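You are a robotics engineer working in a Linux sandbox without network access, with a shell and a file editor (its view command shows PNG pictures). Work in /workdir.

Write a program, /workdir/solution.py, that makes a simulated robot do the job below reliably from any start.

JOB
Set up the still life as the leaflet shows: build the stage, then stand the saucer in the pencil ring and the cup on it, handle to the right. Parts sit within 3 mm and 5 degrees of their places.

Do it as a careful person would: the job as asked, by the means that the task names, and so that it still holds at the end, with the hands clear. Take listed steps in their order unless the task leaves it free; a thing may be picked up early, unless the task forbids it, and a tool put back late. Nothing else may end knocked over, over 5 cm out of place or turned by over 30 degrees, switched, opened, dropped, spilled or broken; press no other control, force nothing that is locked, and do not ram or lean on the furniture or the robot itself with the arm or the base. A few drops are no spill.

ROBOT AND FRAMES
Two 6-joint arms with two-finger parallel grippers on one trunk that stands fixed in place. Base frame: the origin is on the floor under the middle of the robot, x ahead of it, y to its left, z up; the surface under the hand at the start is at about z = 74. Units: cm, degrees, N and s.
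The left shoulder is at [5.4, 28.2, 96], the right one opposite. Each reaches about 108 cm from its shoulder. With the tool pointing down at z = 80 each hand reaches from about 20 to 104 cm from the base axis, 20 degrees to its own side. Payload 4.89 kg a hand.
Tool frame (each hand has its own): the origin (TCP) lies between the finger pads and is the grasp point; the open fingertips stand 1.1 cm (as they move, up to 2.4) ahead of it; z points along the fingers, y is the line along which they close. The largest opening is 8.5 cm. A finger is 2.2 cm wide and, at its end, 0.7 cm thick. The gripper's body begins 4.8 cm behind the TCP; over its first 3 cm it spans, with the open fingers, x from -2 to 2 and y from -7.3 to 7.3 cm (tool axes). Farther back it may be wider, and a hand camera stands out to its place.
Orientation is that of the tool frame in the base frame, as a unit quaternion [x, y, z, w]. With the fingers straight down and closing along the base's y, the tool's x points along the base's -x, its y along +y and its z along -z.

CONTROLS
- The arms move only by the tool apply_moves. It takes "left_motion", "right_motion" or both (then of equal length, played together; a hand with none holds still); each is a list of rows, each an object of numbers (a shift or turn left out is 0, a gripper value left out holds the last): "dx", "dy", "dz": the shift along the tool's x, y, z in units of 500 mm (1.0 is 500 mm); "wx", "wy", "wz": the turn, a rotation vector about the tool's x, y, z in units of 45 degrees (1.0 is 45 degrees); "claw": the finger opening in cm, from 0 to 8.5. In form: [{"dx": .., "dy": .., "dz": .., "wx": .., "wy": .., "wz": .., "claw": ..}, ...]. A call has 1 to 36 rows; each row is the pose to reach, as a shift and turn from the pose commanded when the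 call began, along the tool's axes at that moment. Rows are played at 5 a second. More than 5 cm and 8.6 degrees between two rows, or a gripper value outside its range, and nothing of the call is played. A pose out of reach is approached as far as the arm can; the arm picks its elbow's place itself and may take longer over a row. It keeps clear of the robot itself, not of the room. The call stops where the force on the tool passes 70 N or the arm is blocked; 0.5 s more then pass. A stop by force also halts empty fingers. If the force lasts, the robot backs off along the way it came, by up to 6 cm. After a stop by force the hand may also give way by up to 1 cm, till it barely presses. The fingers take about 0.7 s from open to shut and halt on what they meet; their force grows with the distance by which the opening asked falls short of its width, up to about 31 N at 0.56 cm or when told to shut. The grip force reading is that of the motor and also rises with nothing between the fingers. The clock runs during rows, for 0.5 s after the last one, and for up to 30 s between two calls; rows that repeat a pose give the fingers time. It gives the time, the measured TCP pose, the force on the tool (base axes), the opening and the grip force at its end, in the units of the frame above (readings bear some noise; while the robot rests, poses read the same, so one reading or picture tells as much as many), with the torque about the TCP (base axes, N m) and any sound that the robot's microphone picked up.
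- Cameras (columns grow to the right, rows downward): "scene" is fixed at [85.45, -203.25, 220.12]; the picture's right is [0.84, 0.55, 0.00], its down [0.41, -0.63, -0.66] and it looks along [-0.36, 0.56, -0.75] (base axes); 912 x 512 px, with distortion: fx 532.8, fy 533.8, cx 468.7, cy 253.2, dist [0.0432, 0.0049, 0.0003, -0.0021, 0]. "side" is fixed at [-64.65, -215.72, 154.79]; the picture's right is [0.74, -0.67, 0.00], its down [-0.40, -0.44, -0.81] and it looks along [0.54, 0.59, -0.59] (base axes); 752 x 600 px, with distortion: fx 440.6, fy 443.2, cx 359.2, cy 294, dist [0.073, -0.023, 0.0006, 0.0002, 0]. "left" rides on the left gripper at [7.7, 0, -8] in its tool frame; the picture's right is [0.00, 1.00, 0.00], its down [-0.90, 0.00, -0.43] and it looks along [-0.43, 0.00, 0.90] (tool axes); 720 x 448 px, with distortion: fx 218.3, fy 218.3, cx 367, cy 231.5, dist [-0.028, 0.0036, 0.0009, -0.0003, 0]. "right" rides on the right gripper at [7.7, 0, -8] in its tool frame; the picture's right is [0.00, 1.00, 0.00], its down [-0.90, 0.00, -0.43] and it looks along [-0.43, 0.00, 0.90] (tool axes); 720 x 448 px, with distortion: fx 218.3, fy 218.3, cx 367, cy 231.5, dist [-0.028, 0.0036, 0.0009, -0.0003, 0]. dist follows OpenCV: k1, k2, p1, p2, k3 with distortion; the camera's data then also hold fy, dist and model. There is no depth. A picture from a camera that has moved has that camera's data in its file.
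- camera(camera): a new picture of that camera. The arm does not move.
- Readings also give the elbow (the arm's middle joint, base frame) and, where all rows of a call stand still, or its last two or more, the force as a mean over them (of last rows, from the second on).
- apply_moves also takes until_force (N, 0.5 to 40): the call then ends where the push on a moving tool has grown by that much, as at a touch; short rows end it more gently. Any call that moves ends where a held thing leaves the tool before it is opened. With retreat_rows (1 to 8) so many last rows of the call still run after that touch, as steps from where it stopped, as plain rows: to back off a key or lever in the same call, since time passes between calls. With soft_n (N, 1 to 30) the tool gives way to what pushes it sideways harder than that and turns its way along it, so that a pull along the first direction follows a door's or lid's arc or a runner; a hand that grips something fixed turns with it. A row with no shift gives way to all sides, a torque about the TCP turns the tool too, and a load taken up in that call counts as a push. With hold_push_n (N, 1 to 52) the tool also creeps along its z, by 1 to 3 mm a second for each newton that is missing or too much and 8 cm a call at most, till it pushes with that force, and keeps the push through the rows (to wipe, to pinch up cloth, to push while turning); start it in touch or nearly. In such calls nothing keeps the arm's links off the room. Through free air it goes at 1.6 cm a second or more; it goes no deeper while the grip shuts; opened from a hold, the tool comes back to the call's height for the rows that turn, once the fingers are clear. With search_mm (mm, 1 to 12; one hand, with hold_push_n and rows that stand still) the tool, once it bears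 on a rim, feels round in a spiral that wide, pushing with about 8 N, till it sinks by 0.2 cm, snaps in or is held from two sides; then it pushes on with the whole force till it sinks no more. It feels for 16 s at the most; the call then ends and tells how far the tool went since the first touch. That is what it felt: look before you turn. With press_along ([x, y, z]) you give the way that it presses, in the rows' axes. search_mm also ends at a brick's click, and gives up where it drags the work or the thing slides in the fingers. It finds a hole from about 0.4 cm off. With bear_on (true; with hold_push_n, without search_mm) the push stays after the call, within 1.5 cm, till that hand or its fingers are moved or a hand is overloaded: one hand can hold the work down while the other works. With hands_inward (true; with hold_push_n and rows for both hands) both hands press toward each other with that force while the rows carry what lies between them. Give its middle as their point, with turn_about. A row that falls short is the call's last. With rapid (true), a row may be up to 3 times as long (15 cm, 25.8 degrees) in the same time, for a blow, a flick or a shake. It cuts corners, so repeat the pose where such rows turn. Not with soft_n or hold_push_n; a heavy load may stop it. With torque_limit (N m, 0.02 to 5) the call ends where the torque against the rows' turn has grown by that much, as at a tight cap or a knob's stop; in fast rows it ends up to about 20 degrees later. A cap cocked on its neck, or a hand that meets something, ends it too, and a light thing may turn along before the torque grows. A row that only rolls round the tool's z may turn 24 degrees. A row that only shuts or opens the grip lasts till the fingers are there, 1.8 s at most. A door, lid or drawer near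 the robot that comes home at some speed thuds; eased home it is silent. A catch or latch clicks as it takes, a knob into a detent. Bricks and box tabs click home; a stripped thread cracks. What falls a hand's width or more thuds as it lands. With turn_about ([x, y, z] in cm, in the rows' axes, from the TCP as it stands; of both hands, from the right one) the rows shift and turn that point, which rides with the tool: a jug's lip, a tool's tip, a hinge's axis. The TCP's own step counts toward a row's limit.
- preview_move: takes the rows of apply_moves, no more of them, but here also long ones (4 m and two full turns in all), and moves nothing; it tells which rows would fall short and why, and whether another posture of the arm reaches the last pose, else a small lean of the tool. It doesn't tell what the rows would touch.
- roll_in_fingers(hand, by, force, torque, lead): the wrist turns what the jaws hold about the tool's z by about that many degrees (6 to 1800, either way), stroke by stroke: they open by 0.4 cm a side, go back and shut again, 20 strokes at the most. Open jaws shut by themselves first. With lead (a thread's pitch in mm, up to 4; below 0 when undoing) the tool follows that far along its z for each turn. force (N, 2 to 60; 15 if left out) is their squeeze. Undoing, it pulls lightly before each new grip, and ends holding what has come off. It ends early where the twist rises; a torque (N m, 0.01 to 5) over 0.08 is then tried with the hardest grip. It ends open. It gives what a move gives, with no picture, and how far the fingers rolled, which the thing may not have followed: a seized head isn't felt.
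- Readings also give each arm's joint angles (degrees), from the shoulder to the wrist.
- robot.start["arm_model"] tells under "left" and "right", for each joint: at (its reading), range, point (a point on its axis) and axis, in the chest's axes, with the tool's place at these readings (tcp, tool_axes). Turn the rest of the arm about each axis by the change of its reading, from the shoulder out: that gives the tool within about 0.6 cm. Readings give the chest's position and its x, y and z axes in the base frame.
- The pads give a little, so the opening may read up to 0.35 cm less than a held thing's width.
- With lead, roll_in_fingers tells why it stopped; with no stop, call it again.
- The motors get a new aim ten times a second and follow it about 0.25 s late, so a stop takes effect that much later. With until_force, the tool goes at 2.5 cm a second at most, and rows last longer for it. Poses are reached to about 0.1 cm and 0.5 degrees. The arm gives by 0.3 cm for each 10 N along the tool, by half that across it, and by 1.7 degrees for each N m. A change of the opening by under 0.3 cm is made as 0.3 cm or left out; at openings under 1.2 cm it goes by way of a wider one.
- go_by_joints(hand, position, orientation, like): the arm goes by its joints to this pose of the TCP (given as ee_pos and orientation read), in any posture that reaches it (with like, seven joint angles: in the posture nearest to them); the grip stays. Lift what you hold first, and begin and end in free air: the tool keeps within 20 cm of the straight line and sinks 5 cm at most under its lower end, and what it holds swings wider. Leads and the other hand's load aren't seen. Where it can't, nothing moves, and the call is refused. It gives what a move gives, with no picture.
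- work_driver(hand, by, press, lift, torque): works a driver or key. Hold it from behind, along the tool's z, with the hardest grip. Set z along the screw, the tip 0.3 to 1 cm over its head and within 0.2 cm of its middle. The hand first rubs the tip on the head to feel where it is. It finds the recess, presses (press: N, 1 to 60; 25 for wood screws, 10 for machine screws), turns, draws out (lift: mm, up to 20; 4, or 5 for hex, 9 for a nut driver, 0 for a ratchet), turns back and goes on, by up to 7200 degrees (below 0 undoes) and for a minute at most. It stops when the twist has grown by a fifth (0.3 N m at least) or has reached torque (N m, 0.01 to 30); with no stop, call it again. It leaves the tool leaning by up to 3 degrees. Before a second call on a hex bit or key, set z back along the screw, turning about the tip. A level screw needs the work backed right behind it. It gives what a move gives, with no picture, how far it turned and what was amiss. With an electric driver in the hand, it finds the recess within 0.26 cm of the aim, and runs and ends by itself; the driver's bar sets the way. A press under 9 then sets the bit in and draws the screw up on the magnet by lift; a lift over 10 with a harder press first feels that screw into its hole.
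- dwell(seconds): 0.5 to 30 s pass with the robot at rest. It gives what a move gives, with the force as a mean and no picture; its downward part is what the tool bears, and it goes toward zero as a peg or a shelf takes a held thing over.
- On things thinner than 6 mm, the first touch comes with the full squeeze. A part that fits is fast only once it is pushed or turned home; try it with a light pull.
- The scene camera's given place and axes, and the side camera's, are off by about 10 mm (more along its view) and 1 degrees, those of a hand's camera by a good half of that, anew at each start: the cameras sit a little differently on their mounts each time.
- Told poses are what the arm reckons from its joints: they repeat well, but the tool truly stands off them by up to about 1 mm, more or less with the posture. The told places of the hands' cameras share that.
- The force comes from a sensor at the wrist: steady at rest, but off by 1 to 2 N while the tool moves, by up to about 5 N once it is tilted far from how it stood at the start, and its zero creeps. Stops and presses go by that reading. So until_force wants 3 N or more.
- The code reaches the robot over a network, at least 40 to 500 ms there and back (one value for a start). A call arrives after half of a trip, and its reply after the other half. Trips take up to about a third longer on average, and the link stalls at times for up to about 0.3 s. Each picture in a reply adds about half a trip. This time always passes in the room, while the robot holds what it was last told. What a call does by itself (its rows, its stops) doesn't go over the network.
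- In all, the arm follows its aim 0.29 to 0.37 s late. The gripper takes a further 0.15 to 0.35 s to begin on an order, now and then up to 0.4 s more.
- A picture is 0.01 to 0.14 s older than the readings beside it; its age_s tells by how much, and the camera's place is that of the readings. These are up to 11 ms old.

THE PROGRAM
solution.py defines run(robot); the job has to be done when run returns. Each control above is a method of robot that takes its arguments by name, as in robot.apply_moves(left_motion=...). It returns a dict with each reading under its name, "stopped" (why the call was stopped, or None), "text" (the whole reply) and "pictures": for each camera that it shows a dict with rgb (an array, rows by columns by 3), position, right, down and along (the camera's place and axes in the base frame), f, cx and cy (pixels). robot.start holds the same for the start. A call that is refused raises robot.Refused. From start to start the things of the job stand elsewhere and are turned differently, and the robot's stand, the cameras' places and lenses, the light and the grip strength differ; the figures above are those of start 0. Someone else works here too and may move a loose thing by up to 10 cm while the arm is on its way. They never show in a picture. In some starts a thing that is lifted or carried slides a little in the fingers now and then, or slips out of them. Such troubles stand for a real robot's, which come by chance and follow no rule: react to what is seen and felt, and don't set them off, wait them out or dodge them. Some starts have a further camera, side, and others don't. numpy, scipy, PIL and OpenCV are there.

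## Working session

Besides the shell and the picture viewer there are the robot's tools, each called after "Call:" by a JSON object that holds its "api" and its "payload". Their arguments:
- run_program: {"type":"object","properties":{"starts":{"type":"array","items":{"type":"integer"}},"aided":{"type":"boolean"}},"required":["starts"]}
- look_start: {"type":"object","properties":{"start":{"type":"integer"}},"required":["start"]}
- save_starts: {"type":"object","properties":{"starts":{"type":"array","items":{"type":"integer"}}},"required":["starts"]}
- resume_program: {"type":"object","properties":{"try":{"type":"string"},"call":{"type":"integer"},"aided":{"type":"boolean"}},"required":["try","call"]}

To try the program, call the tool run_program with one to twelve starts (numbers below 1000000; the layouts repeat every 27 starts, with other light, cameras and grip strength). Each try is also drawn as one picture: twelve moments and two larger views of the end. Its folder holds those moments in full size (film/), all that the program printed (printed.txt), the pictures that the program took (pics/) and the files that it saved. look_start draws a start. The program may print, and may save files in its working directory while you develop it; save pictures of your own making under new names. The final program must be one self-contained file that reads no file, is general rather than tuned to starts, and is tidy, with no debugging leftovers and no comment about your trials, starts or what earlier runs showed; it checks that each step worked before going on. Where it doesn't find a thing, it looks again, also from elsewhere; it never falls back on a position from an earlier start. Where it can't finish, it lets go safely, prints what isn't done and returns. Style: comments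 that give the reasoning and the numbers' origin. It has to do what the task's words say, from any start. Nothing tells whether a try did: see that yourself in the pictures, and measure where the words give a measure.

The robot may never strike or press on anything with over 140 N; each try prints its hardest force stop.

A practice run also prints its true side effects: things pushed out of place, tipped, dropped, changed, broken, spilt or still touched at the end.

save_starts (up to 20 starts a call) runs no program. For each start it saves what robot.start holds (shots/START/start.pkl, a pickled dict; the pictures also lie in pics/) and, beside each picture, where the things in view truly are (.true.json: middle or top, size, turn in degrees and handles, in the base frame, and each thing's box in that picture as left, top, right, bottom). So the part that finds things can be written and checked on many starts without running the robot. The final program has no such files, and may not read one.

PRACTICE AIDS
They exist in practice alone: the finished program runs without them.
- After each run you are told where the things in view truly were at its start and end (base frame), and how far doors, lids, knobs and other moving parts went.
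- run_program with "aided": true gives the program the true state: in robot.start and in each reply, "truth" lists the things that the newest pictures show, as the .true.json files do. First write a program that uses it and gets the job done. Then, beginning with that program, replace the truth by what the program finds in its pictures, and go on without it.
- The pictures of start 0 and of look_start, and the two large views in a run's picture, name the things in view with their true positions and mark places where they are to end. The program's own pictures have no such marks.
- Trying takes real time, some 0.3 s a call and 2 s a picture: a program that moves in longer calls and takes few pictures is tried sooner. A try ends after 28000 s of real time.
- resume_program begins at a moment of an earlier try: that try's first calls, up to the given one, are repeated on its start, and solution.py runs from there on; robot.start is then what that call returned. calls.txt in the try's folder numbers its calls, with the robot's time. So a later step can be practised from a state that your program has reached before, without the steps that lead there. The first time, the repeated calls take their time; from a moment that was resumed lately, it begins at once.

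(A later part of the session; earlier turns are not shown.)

```bash
cd /workdir && cat src/a_shapes.py
```

```text
"""Set up the still life: build the stage, then stand the saucer and the cup on it.

The leaflet's steps are: 1 floor, 2 three posts, 3 orange back panel, 4 black side panel,
5 long cap rail, 6 short cap rail, 7 saucer in the ring, 8 cup with its handle to the right.

Every thing has a small model. It is found by its colour in the hand cameras' pictures and
then measured by fitting the model's edges; the cameras' mounts are calibrated on the stage
floor first. The floor is too wide for the jaws, so its first post serves as a handle to turn
it to face the robot, which makes the stage's right the robot's right. A carried part is
measured again over its place by both cameras, set in by feel and looked at afterwards.

Units are cm, degrees and N. A pose is a 4 x 4 matrix in the base frame.
"""
import itertools

import cv2
import numpy as np
from scipy.optimize import least_squares
from scipy.spatial.distance import cdist
from scipy.spatial.transform import Rotation

# ------------------------------------------------------------------------------- geometry

X, Y, Z = np.eye(3)
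ORIGIN = np.zeros(3)
RANDOM = np.random.default_rng(0)


def length(v):
    return np.linalg.norm(v, axis=-1)


def unit(v):
    v = np.asarray(v, float)
    return v / np.maximum(length(v), 1e-9)[..., None]


def frame(axes=None, at=ORIGIN):
    pose = np.eye(4)
    if axes is not None:
        pose[:3, :3] = axes
    pose[:3, 3] = at
    return pose


def shift(by):
    return frame(at=by)


def turn(rotvec, about=ORIGIN):
    """The motion that turns by a rotation vector, in degrees, about a point."""
    axes = rotations(np.array(rotvec, float))
    return frame(axes, about - axes @ about)


def inverse(pose):
    return frame(pose[:3, :3].T, -pose[:3, 3] @ pose[:3, :3])


def apply(pose, points):
    return np.asarray(points, float) @ pose[:3, :3].T + pose[:3, 3]


def place(pose):
    return pose[..., :3, 3]


def turn_between(a, b):
    """The rotation vector, in degrees and base axes, that turns pose a like pose b."""
    return Rotation.from_matrix(b[:3, :3] @ a[:3, :3].T).as_rotvec(degrees=True)


def swing(a, b):
    """The shortest rotation vector, in degrees, that takes direction a to direction b."""
    normal = np.cross(a, b)
    return unit(normal) * np.degrees(np.arctan2(length(normal), np.sum(a * b, -1)))[..., None]


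def yaw_of(pose):
    return np.degrees(np.arctan2(pose[1, 0], pose[0, 0]))


def tilt_of(pose):
    return length(swing(pose[:3, 2], Z))


def level(at, yaw):
    return shift(at) @ turn(Z * yaw)


def wrap(angle, period=360.0):
    return (angle + period / 2) % period - period / 2


def ring(count):
    """Level unit vectors all round."""
    angle = (np.arange(count) + 0.5) * 2 * np.pi / count
    return np.stack([np.cos(angle), np.sin(angle), 0 * angle], 1)


def spread(points, count):
    """So many of the points, each as far as possible from those before it."""
    chosen = [points[length(points - points.mean(0)).argmax()]]
    gap = np.full(len(points), np.inf)
    while len(chosen) < min(count, len(points)):
        gap = np.minimum(gap, length(points - chosen[-1]))
        chosen.append(points[gap.argmax()])
    return np.array(chosen)


def frames(axes, at):
    """Many poses at once."""
    poses = np.tile(np.eye(4), (len(at), 1, 1))
    poses[:, :3, :3], poses[:, :3, 3] = axes, at
    return poses


def rotations(rotvecs):
    return Rotation.from_rotvec(rotvecs, degrees=True).as_matrix()


def carried(poses, points):
    """Points of a frame at each of that frame's poses."""
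    return points @ poses[:, :3, :3].transpose(0, 2, 1) + place(poses)[:, None]


class Solids:
    """A set of boxes, each a pose and three half sizes, for clearances and lines of sight."""

    def __init__(self, boxes):
        # A box far under the room's floor keeps the arrays from being empty.
        boxes = list(boxes) or [(shift(-500 * Z), np.ones(3))]
        self.axes = np.hstack([pose[:3, :3] for pose, _ in boxes]).astype(np.float32)
        self.offset = np.array([place(pose) @ pose[:3, :3] for pose, _ in boxes], np.float32)
        self.half = np.array([half for _, half in boxes], np.float32)

    def local(self, points):
        points = np.asarray(points, np.float32)
        return (points @ self.axes).reshape(len(points), len(self.half), 3) - self.offset

    def distance(self, points):
        """From each point to the nearest box; below zero inside one."""
        flat = np.reshape(points, (-1, 3))
        out = np.empty(len(flat))
        for i in range(0, len(flat), 4000):
            x, y, z = np.moveaxis(np.abs(self.local(flat[i:i + 4000])) - self.half, -1, 0)
            outside = np.sqrt(sum(np.maximum(d, 0) ** 2 for d in (x, y, z)))
            out[i:i + 4000] = (outside + np.minimum(np.maximum(np.maximum(x, y), z), 0)).min(1)
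        return out.reshape(np.shape(points)[:-1])

    def hide(self, eye, points):
        """Which of the points have a box between them and the eye."""
        start = self.local(points)
        way = self.local([eye]) - start
        way[np.abs(way) < 1e-6] = 1e-6
        a, b = (-self.half - start) / way, (self.half - start) / way
        enter, leave = np.minimum(a, b).max(2), np.maximum(a, b).min(2)
        return ((enter < leave) & (leave > 0) & (enter < 1)).any(1)


# ----------------------------------------------------------------------- the things' models
# All sizes are the parts' own, measured in calibrated close views.

SPAN_X, SPAN_Y = 9.8, 7.8           # from the floor's middle to its sockets
POST_HEIGHT, TENON, PEG = 15.0, 1.6, 1.8
PANEL_HEIGHT, RAIL_HEIGHT = 14.8, 1.4
FLOOR_HEIGHT, BOARD_HEIGHT = 2.0, 1.2
PENCIL_RING = np.array([0.5, -1.25, 0.02])
SAUCER_WELL = 0.4                   # height of the saucer's well over its foot
BENCH_Z = 74.0                      # as the job states it; the calibration refines it


class Shape:
    """Boxes that fill a thing, and points on the edges that a camera sees of it.

    An edge point has a direction, the normals of the two faces that meet there and, for a
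    mark on a face, the side that is darker. A point on a tube has a radius instead: its two
    outlines depend on the eye, as do those of a wall that is turned about z.
    """

    def __init__(self, colour, width=0.0, opening=0.0, approach=0.0, depth=0.0):
        self.colour = colour
        self.trust = 0.7            # how surely it shows that colour
        self.width = width          # between the fingers
        self.opening = opening      # of the fingers as they come and go
        self.approach = approach    # their straight way onto the thing
        self.depth = depth          # the thing's straight way down into its place
        self.grasps = []            # tool pose at the pick, tool pose once it is held, cost
        self.entries = []           # a point that enters a mouth, and that mouth once it is home
        self.feel = np.vstack([ORIGIN, 0.14 * ring(5), 0.28 * ring(8)])    # where to try for it
        self.bias = ORIGIN          # how far it is held to one side on its last way down
        self.boxes = []
        self.edges = np.zeros((0, 5, 3))
        self.tubes = np.zeros((0, 10))
        self.wall = np.zeros((0, 2))
        self.hull = np.zeros((0, 3))
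        self.patches = {}           # points that show a colour, where the hull will not do
        self.rests = [np.eye(4)]    # the ways in which it can lie on a level top
        self.stands = [np.eye(4)]   # those in which it may be set aside, the best first
        self.twins = [np.eye(4)]    # turns that leave it the same
        self.doubles = [np.eye(4)]  # turns that leave it nearly the same

    @property
    def middle(self):
        return (self.hull.min(0) + self.hull.max(0)) / 2

    def half_turns(self, *axes):
        return [np.eye(4)] + [turn(180 * axis, self.middle) for axis in axes]

    def line(self, a, b, face, other=None, dark=ORIGIN, step=0.6):
        a, b = np.array(a, float), np.array(b, float)
        count = max(2, int(round(length(b - a) / step)))
        rest = [unit(b - a), face, face if other is None else other, dark]
        rows = [[a + (b - a) * (k + 1) / (count + 1)] + rest for k in range(count)]
        self.edges = np.concatenate([self.edges, rows])

    def block(self, low, high, edges=True, step=0.6):
        low, high = np.array(low, float), np.array(high, float)
        middle, half = (low + high) / 2, (high - low) / 2
        self.boxes.append((shift(middle), half))
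        for along, u, v in ((X, Y, Z), (Y, Z, X), (Z, X, Y)):
            for su, sv in itertools.product((-1, 1), repeat=2):
                centre, reach = middle + (su * u + sv * v) * half, along * half
                count = 2 + int(length(reach) / 0.8)
                self.hull = np.vstack([self.hull, np.linspace(centre - reach, centre + reach, count)])
                if edges:
                    self.line(centre - reach, centre + reach, su * u, sv * v,
                              step=min(step, max(0.3, length(reach) / 4)))

    def oblong(self, x0, x1, y0, y1, dark_inside, step):
        """A rectangular mark on the face z = 0."""
        corners = np.array([[x0, y0, 0], [x1, y0, 0], [x1, y1, 0], [x0, y1, 0]])
        for a, b in zip(corners, np.roll(corners, -1, 0)):
            inward = np.cross(Z, unit(b - a))
            self.line(a, b, Z, dark=inward if dark_inside else -inward, step=step)

    def hole(self, centre, radius, face):
        rows = [[centre + radius * out, np.cross(Z, out), face, face, -out] for out in ring(10)]
        self.edges = np.concatenate([self.edges, rows])

    def tube(self, points, radius, root=ORIGIN):
        """A round rod. A rim has no outline toward its root, the wall that it tops."""
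        points = np.array(points, float)
        rows = np.c_[points, unit(np.gradient(points, axis=0, edge_order=2)),
                     np.broadcast_to(root, points.shape), np.full(len(points), radius)]
        self.tubes = np.vstack([self.tubes, rows])

    def drum(self, radius, z0, z1):
        """An upright cylinder, filled by four boxes that make an octagon."""
        half = np.array([0.95 * radius, 0.39 * radius, (z1 - z0) / 2])
        self.boxes += [(level(Z * (z0 + z1) / 2, yaw), half) for yaw in (0, 45, 90, 135)]
        self.hull = np.vstack([self.hull] + [radius * ring(20) + z * Z for z in (z0, z1)])

    def grasp(self, at, pad, azimuth, tilt, cost, roll=0.0, skew=0.0):
        """A way to hold the thing, with a point of it `pad` cm up from the fingertips.

        The tool is tilted about the line along which the fingers close, and rolled across it.
        A skew leans the fingers against the faces that they close on, to reach farther.
        """
        base = level(at, azimuth) @ turn(roll * X)
        tool = turn(tilt * Y) @ DOWN @ shift((pad - fingertip(self.width)) * Z)
        lift = self.opening / 2 * abs(np.sin(np.radians(skew)))
        self.grasps.append((shift(lift * Z) @ base @ turn(skew * X) @ tool, base @ tool,
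                            cost + (tilt / 30) ** 2 + abs(skew)))

    def drop_seams(self):
        """Forget the edges at which two of the boxes join flush."""
        point, _, face, other, _ = np.moveaxis(self.edges, 1, 0)
        solids, across = Solids(self.boxes), 0.05 * (face - other)
        covered = np.minimum(solids.distance(point + across), solids.distance(point - across))
        self.edges = self.edges[covered > -0.01]

    def outline(self, eye):
        """The edges that face an eye: point, direction, side, kind (all in the thing's frame).

        The side points out of the thing at an OUTLINE and to the darker side at a MARK.
        """
        point, along, face, other, dark = np.moveaxis(self.edges, 1, 0)
        sight = unit(eye - point)
        a, b = (face * sight).sum(1), (other * sight).sum(1)
        is_mark = dark.any(1)
        kind = np.where(is_mark, MARK, np.where((a > 0) & (b > 0), CREASE, OUTLINE))
        side = np.where(is_mark[:, None], dark, face + other)
        seen = np.where(is_mark, a > 0.2, (a > 0) | (b > 0))
        parts = [(point[seen], along[seen], side[seen], kind[seen])]
        centre, along, root, radius = np.split(self.tubes, [3, 6, 9], 1)
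        across = np.cross(along, unit(eye - centre))
        for sign in (-1, 1):
            side = sign * unit(across)
            seen = (length(across) > 0.3) & ((side * root).sum(1) < 0.3)
            parts.append(((centre + radius * side)[seen], along[seen], side[seen],
                          np.full(seen.sum(), OUTLINE)))
        if len(self.wall):
            parts += self.wall_outline(eye)
        return [np.concatenate(column) for column in zip(*parts)]

    def wall_outline(self, eye):
        """Where the line of sight grazes the turned wall, on either side."""
        r, z = self.wall.T
        slope = np.gradient(r, z)
        cosine = (r + slope * (eye[2] - z)) / max(length(eye[:2]), 1e-6)
        seen = np.abs(cosine) < 0.95
        r, z, slope = r[seen, None], z[seen, None], slope[seen, None]
        parts = []
        for sign in (-1, 1):
            angle = np.arctan2(eye[1], eye[0]) + sign * np.arccos(cosine[seen])
            out = np.stack([np.cos(angle), np.sin(angle), 0 * angle], 1)
            point, normal = r * out + z * Z, unit(out - slope * Z)
            parts.append((point, unit(np.cross(normal, eye - point)), normal,
                          np.full(len(point), OUTLINE)))
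        return parts


MARK, OUTLINE, CREASE = range(3)
# Back left (where both walls meet), back right, front left; x is the stage's right, y its back.
SOCKETS = np.array([[-SPAN_X, SPAN_Y, 0], [SPAN_X, SPAN_Y, 0], [-SPAN_X, -SPAN_Y, 0]])


def board_shape():
    """The work board, from the middle of its top, with the posts' rack and the two stands."""
    shape = Shape("grey")
    shape.block([-43, -16, -BOARD_HEIGHT], [43, 16, 0], step=1.5)
    shape.edges = shape.edges[shape.edges[:, 0, 2] == 0]
    shape.block([-41.5, 7.9, 0], [-22.5, 12.1, 2.1], edges=False)
    shape.block([27.5, 11.3, 0], [34.5, 14.7, 2.2], edges=False)
    shape.block([-21.7, -8.5, 0], [-18.3, -1.5, 2.2], edges=False)
    return shape


def backdrop_shape():
    """The room behind the board that is left to the shirt and the leaning leaflet."""
    shape = Shape("any")
    shape.block([-52, 22, -BOARD_HEIGHT], [17, 30, 8.5], edges=False)
    shape.block([-52, 30, -BOARD_HEIGHT], [-4, 45, 26], edges=False)
    shape.block([-4, 30, -BOARD_HEIGHT], [17, 45, 9], edges=False)
    return shape


def floor_shape():
    """The stage floor, from the middle of its top, with its sheet of paper and its sockets."""
    shape = Shape("brown")
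    shape.block([-11.5, -9.5, -FLOOR_HEIGHT], [11.5, 9.5, 0], step=0.9)
    shape.edges = shape.edges[shape.edges[:, 0, 2] > -FLOOR_HEIGHT]
    shape.oblong(-8.04, 9.04, -8.79, 6.29, False, 0.7)
    for x, y, _ in SOCKETS:
        shape.oblong(x - 0.72, x + 0.72, y - 0.72, y + 0.72, True, 0.5)
    # The wood shows at three sides of the paper; at the front it is too narrow to be sure of.
    corners = np.array([[-1, -1, 0], [-1, 1, 0], [1, 1, 0], [1, -1, 0]]) * [10.8, 8.8, 0]
    shape.patches["brown"] = np.linspace(corners[:-1], corners[1:], 9).reshape(-1, 3)
    shape.patches["white"] = PENCIL_RING + np.clip(2 * ring(24), -1, 1) * [8.3, 7.3, 0]
    shape.doubles = shape.half_turns(Z)
    return shape


def post_shape():
    """A post, from its lower shoulder, with a groove 0.5 wide in each face."""
    shape = Shape("pine", width=2.4, opening=4.0, approach=7.0, depth=TENON)
    shape.block([-1.2, -1.2, 0], [1.2, 1.2, POST_HEIGHT], step=0.7)
    shape.block([-0.68, -0.68, -TENON], [0.68, 0.68, 0])
    shape.drop_seams()
    for face, sign in itertools.product((X, Y, -X, -Y), (-1, 1)):
        across = sign * np.cross(Z, face)
        lip = 1.2 * face + 0.25 * across
        shape.line(lip, lip + POST_HEIGHT * Z, face, dark=-across, step=0.9)
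    shape.block([-0.26, -0.26, POST_HEIGHT], [0.26, 0.26, POST_HEIGHT + PEG], edges=False)
    shape.tube(np.outer(POST_HEIGHT + np.linspace(0.5, 1.5, 5), Z), 0.375)
    shape.stands = [turn(90 * X)]
    shape.rests += shape.stands
    shape.twins = [turn(yaw * Z) for yaw in (0, 90, 180, 270)]
    shape.doubles = shape.half_turns(X)
    shape.entries = [(-TENON * Z, ORIGIN)]
    for azimuth, tilt in itertools.product(range(0, 360, 90), range(-75, 76, 15)):
        shape.grasp(12.7 * Z, 1.8, azimuth, tilt, 0)
        shape.grasp(11.5 * Z, 0.5, azimuth, tilt, 3)    # the tips stay off the ground if it lies
    return shape


def panel_shape(width, colour):
    """A panel, from the middle of its lower edge."""
    shape = Shape(colour, width=0.4, opening=2.4, approach=4.5, depth=POST_HEIGHT)
    shape.block([-width / 2, -0.2, 0], [width / 2, 0.2, PANEL_HEIGHT])
    shape.rests = shape.stands = [turn(90 * X)]
    shape.twins = shape.half_turns(X, Y, Z)
    # A groove leaves 1 mm beyond the panel's end and 0.5 mm to either side of it.
    shape.entries = [(end * width / 2, end * (width / 2 - 0.12) + POST_HEIGHT * Z) for end in (X, -X)]
    shape.feel = np.outer([0, 0.06, -0.06, 0.12, -0.12, 0.18, -0.18, 0.03, -0.03], Y)
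    for azimuth, tilt, skew in itertools.product((0, 180), range(-45, 46, 5), range(-16, 17, 2)):
        shape.grasp((PANEL_HEIGHT - 1.5) * Z, 0.8 if skew else 1.6, azimuth, tilt, 0, skew=skew)
    return shape


def rail_shape(span, lap_below):
    """A cap rail, from the middle of its underside; its half lap is at the -x end."""
    shape = Shape("brown", width=2.4, opening=3.5, approach=3.0, depth=PEG)
    z0, z1 = (0, RAIL_HEIGHT / 2) if lap_below else (RAIL_HEIGHT / 2, RAIL_HEIGHT)
    shape.block([1.2 - span, -1.2, 0], [span + 1.2, 1.2, RAIL_HEIGHT])
    shape.block([-1.2 - span, -1.2, z0], [1.2 - span, 1.2, z1])
    shape.drop_seams()
    for x, low, high in ((span, 0, RAIL_HEIGHT), (-span, z0, z1)):
        shape.hole(x * X + high * Z, 0.45, Z)
        shape.hole(x * X + low * Z, 0.45, -Z)
    shape.rests = [turn(roll * X) for roll in (0, 35, 90)]   # flat, on the board's edge, on its side
    shape.stands += [turn(90 * X), turn(-90 * X)]
    shape.doubles = shape.half_turns(X, Y, Z)
    shape.entries = [(x * X + z * Z, x * X + PEG * Z) for x, z in ((span, 0), (-span, z0))]
    # The holes have 0.75 mm of play each, enough for one lap's shoulder to land on the other lap.
    shape.bias = ORIGIN if lap_below else 0.15 * (X - Y)
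    for part, azimuth, tilt, skew in itertools.product(
            np.linspace(-0.8, 0.8, 9), (0, 180), range(-45, 46, 15), range(-15, 16, 5)):
        # The lower corner of a tilted fingertip, too, stays 0.25 over the underside.
        height = 0.25 + 1.1 * abs(np.sin(np.radians(tilt)))
        shape.grasp([part * span, 0, height], 0, azimuth, tilt, 12 * part ** 2, skew=skew)
    return shape


def saucer_shape():
    """The saucer, from the middle of its foot."""
    shape = Shape("white", width=0.3, opening=1.4, approach=3.0)
    shape.drum(3.0, 0, 1.0)
    shape.drum(5.8, 1.4, 1.8)
    shape.tube(5.83 * ring(72) + 1.92 * Z, 0.13, root=-unit(ring(72) + 0.6 * Z))
    shape.twins = [turn(yaw * Z) for yaw in range(0, 360, 15)]
    # It is wider than the jaws, so they take its rim. They come 8 degrees steeper than its wall,
    # which keeps the hand off the bench.
    for azimuth, sign in itertools.product(range(0, 360, 15), (1, -1)):
        rim = apply(turn(azimuth * Z), [0, -4.9 * sign, 1.3])
        shape.grasp(rim, 0, azimuth, 0, 0, roll=61 * sign, skew=-8 * sign)
    return shape


CUP_WALL = np.array([[1.55, 0], [1.58, 0.6], [2.1, 1.05], [2.6, 1.7], [2.9, 2.7], [3.03, 4.0],
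                     [3.06, 5.2]])
CUP_HANDLE = np.array([[3.4, 0, 4.45], [3.8, 0, 4.55], [4.2, 0, 4.55], [4.6, 0, 4.42],
                       [4.92, 0, 4.15], [5.1, 0, 3.78], [5.12, 0, 3.38], [4.95, 0, 3.0],
                       [4.65, 0, 2.7], [4.27, 0, 2.48], [3.87, 0, 2.32], [3.45, 0, 2.17]])


def cup_shape():
    """The cup, from the middle of its foot; the handle points along x."""
    shape = Shape("stone", width=6.1, opening=7.8, approach=5.0, depth=1.0)
    shape.trust = 0.3   # its glaze takes on the colour of what it stands on
    shape.drum(1.4, 0.1, 1.4)
    shape.drum(2.2, 1.4, 2.4)
    shape.drum(2.7, 2.4, 4.9)
    shape.block([3.0, -0.15, 2.2], [5.2, 0.15, 4.6], edges=False)
    heights = np.arange(1.1, 4.8, 0.3)
    shape.wall = np.c_[np.interp(heights, CUP_WALL[:, 1], CUP_WALL[:, 0]), heights]
    shape.tube(2.94 * ring(48) + 5.1 * Z, 0.15, root=-Z)
    shape.tube(1.45 * ring(20) + 0.12 * Z, 0.12, root=unit(Z - ring(20)))
    shape.tube(CUP_HANDLE, 0.29)
    shape.hull = np.vstack([r * ring(16) + z * Z for r, z in CUP_WALL[[0, 3, 4, 6]]] + [CUP_HANDLE])
    # On its side it rolls until the handle touches the ground.
    shape.rests += [turn(tilt * X) @ turn(roll * Z) for tilt in (60, 82) for roll in (-30, 210)]
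    shape.doubles = [turn(yaw * Z) for yaw in range(0, 360, 8)]
    for azimuth, tilt in itertools.product(range(0, 360, 10), range(-75, 76, 15)):
        if abs(wrap(azimuth, 180)) <= 50:   # the fingers stay off the handle
            shape.grasp(4.0 * Z, 1.4, azimuth, tilt, (wrap(azimuth, 180) / 50) ** 2)
    return shape


class Thing:
    """A thing of the job. Its pose is None for as long as it has not been found."""

    def __init__(self, name, shape):
        self.name, self.shape, self.pose = name, shape, None

    @property
    def at(self):
        return place(self.pose)

    @property
    def middle(self):
        return apply(self.pose, self.shape.middle)

    @property
    def hull(self):
        return apply(self.pose, self.shape.hull)

    @property
    def is_tall(self):
        """Whether it stands on end, which it does only where something holds it."""
        return np.ptp(self.hull[:, 2]) > 14

    def boxes(self):
        if self.pose is None:
            return []
        return [(self.pose @ local, half) for local, half in self.shape.boxes]


def solids_of(things):
    return Solids(box for thing in things for box in thing.boxes())


class Trouble(Exception):
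    """A step did not work out; it may be tried again from a new look."""
```

```bash
cd /workdir && cat src/d_planning.py; cat dev/tail.py dev/ed.py dev/lg.sh
```

```text
# ------------------------------------------------------------------------------- planning

MARGIN = 1.5    # kept from all things on a free way
RISE = 3.5      # lifts a thing out of its stand or rack, which are 2.2 high
RUN_UP = 0.5    # fingers that are to push a thing come down this far from it
HOVER = 2.6     # over the mouth of its place; that clears the pegs beside a panel


def effort(a, b):
    """How long a way it is from pose a to the poses b, with 5 degrees counting as a cm."""
    cosine = ((a[..., :3, :3] * b[..., :3, :3]).sum((-1, -2)) - 1) / 2
    return length(place(b) - place(a)) + np.degrees(np.arccos(np.clip(cosine, -1, 1))) / 5


class Room:
    """What one arm has to keep clear of: the scene, and the other arm at some of its poses."""

    def __init__(self, scene, arm, without=(), other=None, other_poses=()):
        self.scene, self.arm = scene, arm
        things = [t for t in scene.known() if t is not arm.load and t not in without]
        self.solids = Solids([scene.wall(), *(box for thing in things for box in thing.boxes())])
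        self.centres, self.radii = np.array([-500 * Z]), np.ones(1)
        if other:
            centres, radii = other.spheres(np.array([other.pose, *other_poses]), other.gap)
            self.centres, self.radii = centres.reshape(-1, 3), np.tile(radii, len(centres))

    def gaps(self, poses, gap):
        """The least room round the fingers, and round the rest of the arm, at each pose."""
        centres, radii = self.arm.spheres(poses, gap)
        between = (cdist(centres.reshape(-1, 3), self.centres) - self.radii).min(1) - 2
        # The larger spheres model the arm more roughly, so they get more to spare.
        room = np.minimum(self.solids.distance(centres), between.reshape(centres.shape[:2]))
        room -= 1.1 * radii + 0.7 * (radii > 4.5)
        return room[:, radii < 0.9].min(1), room[:, radii > 0.9].min(1)

    def clearance(self, poses):
        room = np.minimum(*self.gaps(poses, self.arm.gap))
        if self.arm.load:
            hull = apply(self.arm.hold, self.arm.load.shape.hull)
            room = np.minimum(room, self.solids.distance(carried(poses, hull)).min(1) - 0.5)
        return room

    def strain(self, poses, gap, back=0.0, up=0.0):
        """How awkward each pose is, with a straight way back or up from it; inf if barred."""
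        cost = np.zeros(len(poses))
        for part in np.linspace(0, 1, 4 if back or up else 1):
            moved = shift(part * up * Z) @ poses @ shift(-part * back * Z)
            cost[~self.arm.reaches(moved)] = np.inf
            live = np.isfinite(cost)
            if live.any():
                fingers, rest = self.gaps(moved[live], gap)
                q = self.arm.posture(moved[live])
                here = (0.3 / (np.abs(fingers) + 0.3) + 1.5 / (np.abs(rest) + 0.5) + (q["roll"] / 150) ** 8
                        + (q["slant"] / 50) ** 4 + (q["stretch"] / MOST_STRETCH) ** 30)
                cost[live] = np.where(np.minimum(fingers, rest) > 0, np.maximum(cost[live], here), np.inf)
        return cost

    def within_reach(self, pose):
        """The pose, drawn toward the shoulder as far as the arm's length asks."""
        for _ in range(5):
            excess = self.arm.posture(pose[None])["stretch"][0] - (MOST_STRETCH - 2)
            pose = shift(unit((self.arm.base - place(pose)) * [1, 1, 0]) * max(excess, 0)) @ pose
        return pose

    def route(self, goal, step=3.0):
        """The shortest clear one of many ways to a pose, as a list of straight legs, or None."""
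        start = self.arm.pose
        if not self.arm.reaches(goal, slack=1)[0]:
            return None
        first, last = self.clearance(np.array([start, goal]))

        def legs_by(stops):
            legs = [self.arm.line(a, b, step) for a, b in zip(stops, stops[1:])]
            poses = np.concatenate(legs)
            # Near the ends the room is what it is; it has to widen on the way out and in.
            done = np.cumsum(effort(np.concatenate([[start], poses[:-1]]), poses))
            need = np.minimum(MARGIN, np.minimum(first + 0.1 * done, last + 0.1 * (done[-1] - done)))
            if self.arm.reaches(poses, slack=1).all() and (self.clearance(poses) > need - 0.3).all():
                return legs
            return None

        def detour():
            size = RANDOM.uniform(2, 26)

            def aside(pose):
                by = size * (RANDOM.normal(size=3) * [0.35, 0.35, 0] + RANDOM.uniform(0, 1.1) * Z)
                return shift(by) @ pose @ shift(-RANDOM.uniform(0, size / 3) * Z)

            between = tool_pose((place(start) + place(goal)) / 2, RANDOM.uniform(-150, 150))
            stops = [aside(pose) for pose, chance in ((start, 0.75), (between, 0.25), (goal, 0.75))
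                     if RANDOM.random() < chance]
            return np.array([start, *stops, goal])

        direct = legs_by([start, goal])
        if direct:
            return direct
        for stops in sorted((detour() for _ in range(250)), key=lambda s: effort(s[:-1], s[1:]).sum()):
            legs = len(stops) > 2 and legs_by([start, *map(self.within_reach, stops[1:-1]), goal])
            if legs:
                return legs
        return None

    def viewpoints(self, points, screens, earlier, distances, elevations):
        """Tool poses from which the camera sees the points in a new way, the best first."""
        arm, count, centre = self.arm, 4000, points.mean(0)
        way = rotations(RANDOM.uniform(0, 360, (count, 1)) * Z) @ rotations(
            -RANDOM.uniform(*elevations, (count, 1)) * Y) @ X
        # The points come into that part of the picture which the fingers leave free.
        aim = unit(RANDOM.uniform([-0.55, -0.5, 1], [0.2, 0.5, 1], (count, 3)))
        axes = rotations(RANDOM.uniform(-180, 180, (count, 1)) * Z) @ DOWN[:3, :3]
        axes = rotations(swing((axes @ aim[..., None])[..., 0], -way)) @ axes
        eyes = centre + way * RANDOM.uniform(*distances, (count, 1))
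        poses = frames(axes, eyes - axes @ place(arm.camera))
        worth = -effort(arm.pose, poses) / 150 - 0.6 * (1 + axes[:, 2, 2])
        if earlier:
            apart = np.min([length(swing(unit(view.eye - centre), way)) for view in earlier], 0)
            moved = np.min([effort(view.told, poses @ arm.camera) for view in earlier], 0)
            worth += np.minimum(apart, 70) / 70 + np.minimum(moved, 50) / 100
        worth[~arm.reaches(poses, slack=-2)] = -np.inf
        order = np.argsort(-worth)[:min(700, np.isfinite(worth).sum())]
        if not len(order):
            return []
        # The hand stays over all that may lie about unseen: the cup, or else a standing post.
        lost = any(part.pose is None for part in self.scene.parts[:5])
        centres, radii = arm.spheres(poses[order], arm.gap)
        high = (centres[..., 2] - radii).min(1) > BENCH_Z + (21 if lost else 8)
        order = order[high & (self.clearance(poses[order]) > MARGIN + 0.3)][:200]
        hand = hand_spheres(arm.gap)[:-2]
        depth = arm.lens.depth_of(apply(inverse(arm.camera), hand[:, :3]), hand[:, 3] + 0.3)
        for i in order:
            seen = arm.lens.shows(apply(inverse(poses[i] @ arm.camera), points), depth)
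            along = np.clip(unit(points - eyes[i]) @ (self.centres - eyes[i]).T,
                            0, length(points - eyes[i])[:, None])
            nearest = eyes[i] + along[..., None] * unit(points - eyes[i])[:, None]
            seen &= (length(nearest - self.centres) > self.radii).all(1)
            worth[i] += 3 * (seen & ~screens.hide(eyes[i], points)).mean()
        return poses[order[np.argsort(-worth[order])][:6]]


def setting_strain(room, shape, tools):
    """How awkward it is to set a thing down, let go and draw back, at each of the tool poses."""
    cost = room.strain(tools, shape.width, up=shape.depth + HOVER + 0.5)
    live = np.isfinite(cost)
    cost[live] += room.strain(tools[live], shape.opening, back=shape.approach)
    return cost


def ways_to_pick(scene, arm, thing):
    """The grasps that an arm can make on a thing where it lies: tool poses, holds and costs."""
    shape = thing.shape
    picks, holds, cost = (np.array(column) for column in zip(*shape.grasps))
    picks = thing.pose @ picks
    room = Room(scene, arm, without=[thing])
    for gap, back, up in ((shape.opening, shape.approach, 0), (shape.width, 0, RISE)):
        live = np.isfinite(cost)
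        cost[live] += room.strain(picks[live], gap, back, up)
    # Behind the pads, the hand has to be clear of the thing itself.
    hand = hand_spheres(shape.width)
    hand = hand[hand[:, 3] > 0.9]
    live = np.isfinite(cost) & (solids_of([thing]).distance(carried(picks, hand[:, :3])) > hand[:, 3]).all(1)
    return picks[live], holds[live], cost[live] + max(0, -arm.side * thing.at[1]) / 6


def plan_move(scene, arms, thing, goals):
    """The best way to take a thing to one of the goals, or None: arm, tool pose, hold, goal."""
    best, least = None, np.inf
    for arm in arms:
        picks, holds, cost = ways_to_pick(scene, arm, thing)
        room = Room(scene, arm, without=[thing])
        for goal in goals:
            total = cost + effort(thing.pose, goal) / 12
            total[total > least] = np.inf
            live = np.isfinite(total)
            if live.any():
                total[live] += setting_strain(room, thing.shape, goal @ holds[live])
                if total.min() < least:
                    least, i = total.min(), total.argmin()
                    best = arm, picks[i], inverse(holds[i]), goal
    return best


def useful_pushes(scene, arms, thing):
    """Level shifts after which the fingers can take a thing, each with its cost."""
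    pose, pushes = thing.pose, []
    lying = pose if thing is scene.cup else scene.laid_flat(thing.shape, pose)
    hull = apply(lying, thing.shape.hull)
    on_board = bool(hull[:, 2].min() > scene.board.at[2] - 0.4)
    others = Solids(box for t in scene.known() if t not in (thing, scene.bench)
                    for box in t.boxes()[on_board and t is scene.board:])
    # A thing with straight sides is pushed squarely on one of them.
    for angle in range(0, 360, 45 if thing in (scene.saucer, scene.cup) else 90):
        side = max(lying[:3, :3].T * [1, 1, 0], key=length)
        shifts = np.outer(np.arange(0, 10.1, 0.5), unit(apply(turn(angle * Z), side)))
        room = others.distance(hull + shifts[:, None]).min(1)
        free = np.minimum.accumulate(room) > min(room[0], 0.5) - 0.05
        costs = []
        for by in shifts[free & scene.on_bench(thing.middle + shifts, margin=5)]:
            thing.pose = shift(by) @ lying
            picks = np.concatenate([ways_to_pick(scene, arm, thing)[2] for arm in arms])
            costs.append(picks.min(initial=np.inf) + length(by))
        thing.pose = pose
        # It has to do as well if the thing ends 0.5 cm short or beyond.
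        costs = [max(costs[i - 1:i + 2]) for i in range(1, len(costs) - 1)]
        if costs and np.isfinite(min(costs)):
            pushes.append((min(costs), shifts[1 + np.argmin(costs)]))
    return sorted(pushes, key=lambda push: push[0])


def plan_push(scene, arms, thing):
    """A stroke of the shut fingers for such a shift, or None: arm, first tool pose, stroke."""
    hand, solids = hand_spheres(0), solids_of([thing])
    low, high = thing.hull[:, 2].min(), thing.hull[:, 2].max()
    options = np.array(list(itertools.product(
        np.arange(low + 0.15, min(high - 0.1, low + 2), 0.1), range(0, 46, 3), (-90, 90))))
    for _, by in useful_pushes(scene, arms, thing):
        way, heading, strokes = unit(by), np.degrees(np.arctan2(by[1], by[0])), []
        rear = thing.middle + way * (((thing.hull - thing.middle) @ way).min() - 0.7)
        for arm in arms:
            # The fingers lean away from the shoulder as far as the reach asks.
            outward = unit((rear - arm.base)[:2])
            starts = np.array([tool_pose([*rear[:2], z], heading + yaw, lean * outward)
                               for z, lean, yaw in options]) @ shift(-fingertip(0) * Z)
            for _ in range(6):
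                gap = (solids.distance(carried(starts, hand[:, :3])) - hand[:, 3]).min(1)
                starts[:, :3, 3] -= np.outer(RUN_UP - gap, way)
            room, stroke = Room(scene, arm, without=[thing]), by + RUN_UP * way
            cost = (room.strain(starts, 0, up=RISE) + room.strain(shift(stroke) @ starts, 0, up=RISE)
                    + options[:, :2] @ [10, 0.2])
            strokes.append((cost.min(), arm, starts[cost.argmin()], stroke))
        cost, *plan = min(strokes, key=lambda stroke: stroke[0])
        if np.isfinite(cost):
            return plan
    return None


def free_spots(scene, thing):
    """Poses in which the thing lies on the board with room all round it, the nearest first."""
    shape, spots = thing.shape, []
    others = Solids(box for t in scene.known() if t not in (thing, scene.bench)
                    for box in t.boxes()[t is scene.board:])
    for _ in range(600):
        index = RANDOM.integers(len(shape.stands))
        lying = turn(RANDOM.uniform(0, 360) * Z) @ shape.stands[index] @ shift(-shape.middle)
        at = [RANDOM.uniform(-36, 36), RANDOM.uniform(-13, 7), -apply(lying, shape.hull)[:, 2].min()]
        pose = scene.board.pose @ shift(at) @ lying
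        room = others.distance(apply(pose, shape.hull)).min()
        if room > 1.5 and (np.abs(apply(shift(at) @ lying, shape.hull)[:, :2]) < [44, 17]).all():
            spots.append((effort(thing.pose, pose) / 4 - min(room, 5) + 10 * index, pose))
    return [pose for _, pose in sorted(spots, key=lambda spot: spot[0])]


def floor_path(scene, arm):
    """Poses along which the floor slides and turns until it faces the robot, or None.

    It ends near the board's front: a panel is held 33 cm over the bench as it enters its
    grooves, and at that height the arm that brings the back panel reaches no farther.
    """
    floor, board = scene.floor, scene.board.pose
    others = Solids(scene.board.boxes()[1:] + [box for part in scene.loose() for box in part.boxes()])
    rim = floor.shape.hull[floor.shape.hull[:, 2] == 0] - 0.6 * Z
    at_first = others.distance(apply(floor.pose, rim)).min()
    best, least = None, np.inf
    for _ in range(1000):
        angle = wrap(yaw_of(board) - yaw_of(floor.pose))
        if abs(angle) > 120 and RANDOM.random() < 0.4:
            angle -= np.copysign(360, angle)
        pivot, end = apply(board, RANDOM.uniform([[-8, -11, 0], [-5, -9.5, 0]], [[8, 7, 0], [10, -2, 0]]))
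        shares = np.sort(np.clip(RANDOM.uniform(-0.5, 1.5, 2), 0, 1))
        knots = np.c_[np.array([floor.at, pivot, pivot, end])[:, :2], angle * np.r_[0, shares, 1]]
        # A degree of turn takes a socket 0.22 cm along.
        done = np.r_[0, np.cumsum(length(np.diff(knots, axis=0) * [1, 1, 0.22]) + 1e-6)]
        over = level(end, yaw_of(board)) @ shift([0, SPAN_Y, 34.5]) @ turn(-35 * arm.side * Y) @ DOWN
        spare = MOST_STRETCH - arm.posture(over[None])["stretch"][0]
        overhang = -6.5 - apply(inverse(board), end)[1]
        cost = done[-1] / 10 + max(0, 2 - spare) ** 2 + 0.7 * max(0, overhang)
        if cost > least:
            continue
        x, y, yaw = (np.interp(np.linspace(0, done[-1], int(done[-1] / 0.6) + 2), done, k) for k in knots.T)
        poses = frames(rotations(np.outer(yaw, Z)) @ floor.pose[:3, :3], np.c_[x, y, 0 * x + floor.at[2]])
        room = others.distance(carried(poses[::-3], rim)).min(1)
        cost += 4 * max(0, min(1.5, at_first) - room.min()) + 0.6 * max(0, 4.5 - room[0])
        if cost < least and room.min() > min(0.5, at_first - 0.1):
            best, least = poses, cost
    return best



# ---- dev only
import pickle as _pk, time as _tm, traceback as _tb, builtins as _bi
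np.set_printoptions(precision=2,suppress=True,linewidth=200)
_L=dict(views=[],fits=[]); _S=dict(truth={},tilts={},calls=0,clock=0,b=None); _F=open('dev.txt','w'); _OUT=[]
def _log(*a): _bi.print('[%d %.0f]'%(_S['calls'],_S['clock']),*a,file=_F,flush=True)
def print(*a):
    _log('PRINT',*a); t=' '.join(map(str,a))
    if 'from its place' not in t: _OUT.append('[%d] '%_S['calls']+t)
def _names(sc): return dict(board=sc.board,bench=sc.bench,floor=sc.floor,post0=sc.posts[0],post1=sc.posts[1],post2=sc.posts[2],orange=sc.back_panel,black=sc.side_panel,long=sc.long_rail,short=sc.short_rail,saucer=sc.saucer,cup=sc.cup)
def _state():
    b=_S['b']; N=_names(b.scene)
    return dict(poses={k:None if t.pose is None else t.pose.copy() for k,t in N.items()},mounted=[k for m in b.scene.mounted for k,t in N.items() if t is m],bench=b.scene.bench.shape.boxes,
      arms={a.name:dict(pose=a.pose,gap=a.gap,mount=a.mount,grey=a.grey,hold=a.hold,load=[k for k,t in N.items() if t is a.load]) for a in b.arms},call=_S['calls'],truth=_S.get('raw'))
def _err(t):
    if t.pose is None or not _S.get('raw'): return ''
    k=[k for k,x in _names(_S['b'].scene).items() if x is t][0]; P=truth_poses(_S['raw'])
    c=[p for n,p in P.items() if n[:4]==k[:4]]
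    if not c: return k+' ?'
    g=pose_error(t.pose,min(c,key=lambda p:length(place(p)-t.at)),t.shape)[1]
    return '%s err %s %s'%(k,t.middle-apply(g,t.shape.middle),turn_between(g,t.pose).round(1))
class _Robot:
    def __init__(s,r): s.r=r; s.start=r.start; s.Refused=r.Refused
    def __getattr__(s,n):
        def f(**k):
            _S['calls']+=1; r=getattr(s.r,n)(**k); _S['clock']=r.get('clock',_S['clock'])
            if n=='camera': _S['raw']=r.get('truth')
            if n=='apply_moves':
                h='left' if 'left_motion' in k else 'right'; rows=k[h+'_motion']; o={a:b for a,b in k.items() if 'motion' not in a}
                snd=[l for l in r['text'].splitlines() if 'sound' in l.lower() or 'microph' in l.lower()]
                if o or r['stopped'] or 'claw' in rows[0] or snd: _log('  ',h[0],len(rows),o or rows[0].get('claw',''),np.array(r[h+'_ee_pos']),'F',np.array(r[h+'_wrist_force']),'T',np.array(r[h+'_ft_torque']),'gap',r[h+'_finger_gap'],(r['stopped'] or '')[:60],*snd)
            return r
        return f
def _wrap(cls,name,before=None,after=None):
    f=getattr(cls,name)
    def g(self,*a,**k):
        if before: before(self,*a,**k)
        r=f(self,*a,**k)
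        if after: after(self,r,*a,**k)
        return r
    setattr(cls,name,g)
def _v(self,v,arm): v.call=_S['calls']; _L['views'].append(dict(_state(),hand=arm.name))
_wrap(Hands,'view',after=_v)
_fit=fit
def fit(bodies,views,scene,**k):
    if _S.get('seek'): return _fit(bodies,views,scene,**k)
    st=_state(); r=_fit(bodies,views,scene,**k); N=_names(scene)
    _L['fits'].append(dict(before=st,after=_state(),views=[v.call for v in views],bodies=[([k for t in b.things for k in N if N[k] is t],b.doubt) for b in bodies]))
    _log('fit#%d'%(len(_L['fits'])-1),[v.call for v in views],np.array(r),*[_err(b.things[0]) or b.things[0].name for b in bodies[:2]]); return r
_seek=seek
def seek(thing,views,scene,*a,**k):
    st=_state(); _S['seek']=1; r=_seek(thing,views,scene,*a,**k); _S['seek']=0; N=_names(scene)
    _L['fits'].append(dict(before=st,after=_state(),views=[v.call for v in views],bodies=[([k for k in N if N[k] is thing],None)]))
    _log('seek#%d'%(len(_L['fits'])-1),thing.name,[v.call for v in views],round(r,2),_err(thing)); return r
_wrap(Builder,'__init__',after=lambda s,r,*a:_S.update(b=s))
_wrap(Builder,'mount',before=lambda s,p,*a:_log('=== mount',p.name))
_wrap(Builder,'turn_floor',before=lambda s,*a:_log('=== turn floor'))
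_wrap(Builder,'restage',before=lambda s,p,*a:print('restage',p.name))
_wrap(Builder,'nudge',before=lambda s,p,*a:print('nudge',p.name))
_wrap(Builder,'grasp',before=lambda s,arm,p,tool,hold:_log('grasp',arm.name,place(tool),'z',tool[:3,2],'x',tool[:3,0],'skew %.0f'%length(turn_between(tool@hold,p.pose))))
_wrap(Builder,'align',after=lambda s,r,arm,pose,pt,*a:_log('  aligned',(apply(arm.load.pose,pt)-apply(pose,pt))@pose[:3,:3],'at',apply(pose,pt)))
_run=run
def run(robot):
    t0=_tm.process_time()
    _L['start']={k:v for k,v in robot.start.items() if k!='pictures'}; _L['start']['pictures']={n:{k:v for k,v in p.items() if k!='rgb'} for n,p in robot.start['pictures'].items()}
    try: _run(_Robot(robot))
    except Exception: print(_tb.format_exc()[-900:])
    _pk.dump(_L,open('log.pkl','wb'))
    _bi.print('\n'.join(_OUT[-14:])); _bi.print('calls',_S['calls'],'pics',len(_L['views']),'cpu %.0f'%(_tm.process_time()-t0))
def sub(f,a,b):
    f='/workdir/'+f; s=open(f).read(); assert s.count(a)==1,(f,s.count(a),a[:70]); open(f,'w').write(s.replace(a,b))
def between(f,a,z,b):
    f='/workdir/'+f; s=open(f).read(); assert s.count(a)==1,(f,s.count(a),a); i=s.index(a); j=s.index(z,i+len(a)) if z else len(s); open(f,'w').write(s[:i]+b+s[j:])
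A,B,C,D,E,F=('src/%s.py'%n for n in('a_shapes','b_arms','c_vision','d_planning','e_hands','f_job'))
#!/bin/sh
# lg.sh run from to
awk -v a=$2 -v b=$3 '{n=substr($1,2)+0; if(n>=a&&n<=b) print}' /workdir/runs/$1*/dev.txt | sed "s/{'until_force': \([0-9.]*\)}/uf\1/; s/^\[\([0-9]*\) [0-9]*\]/\1/" | tr -s ' ' | cut -c1-${4:-150}
```

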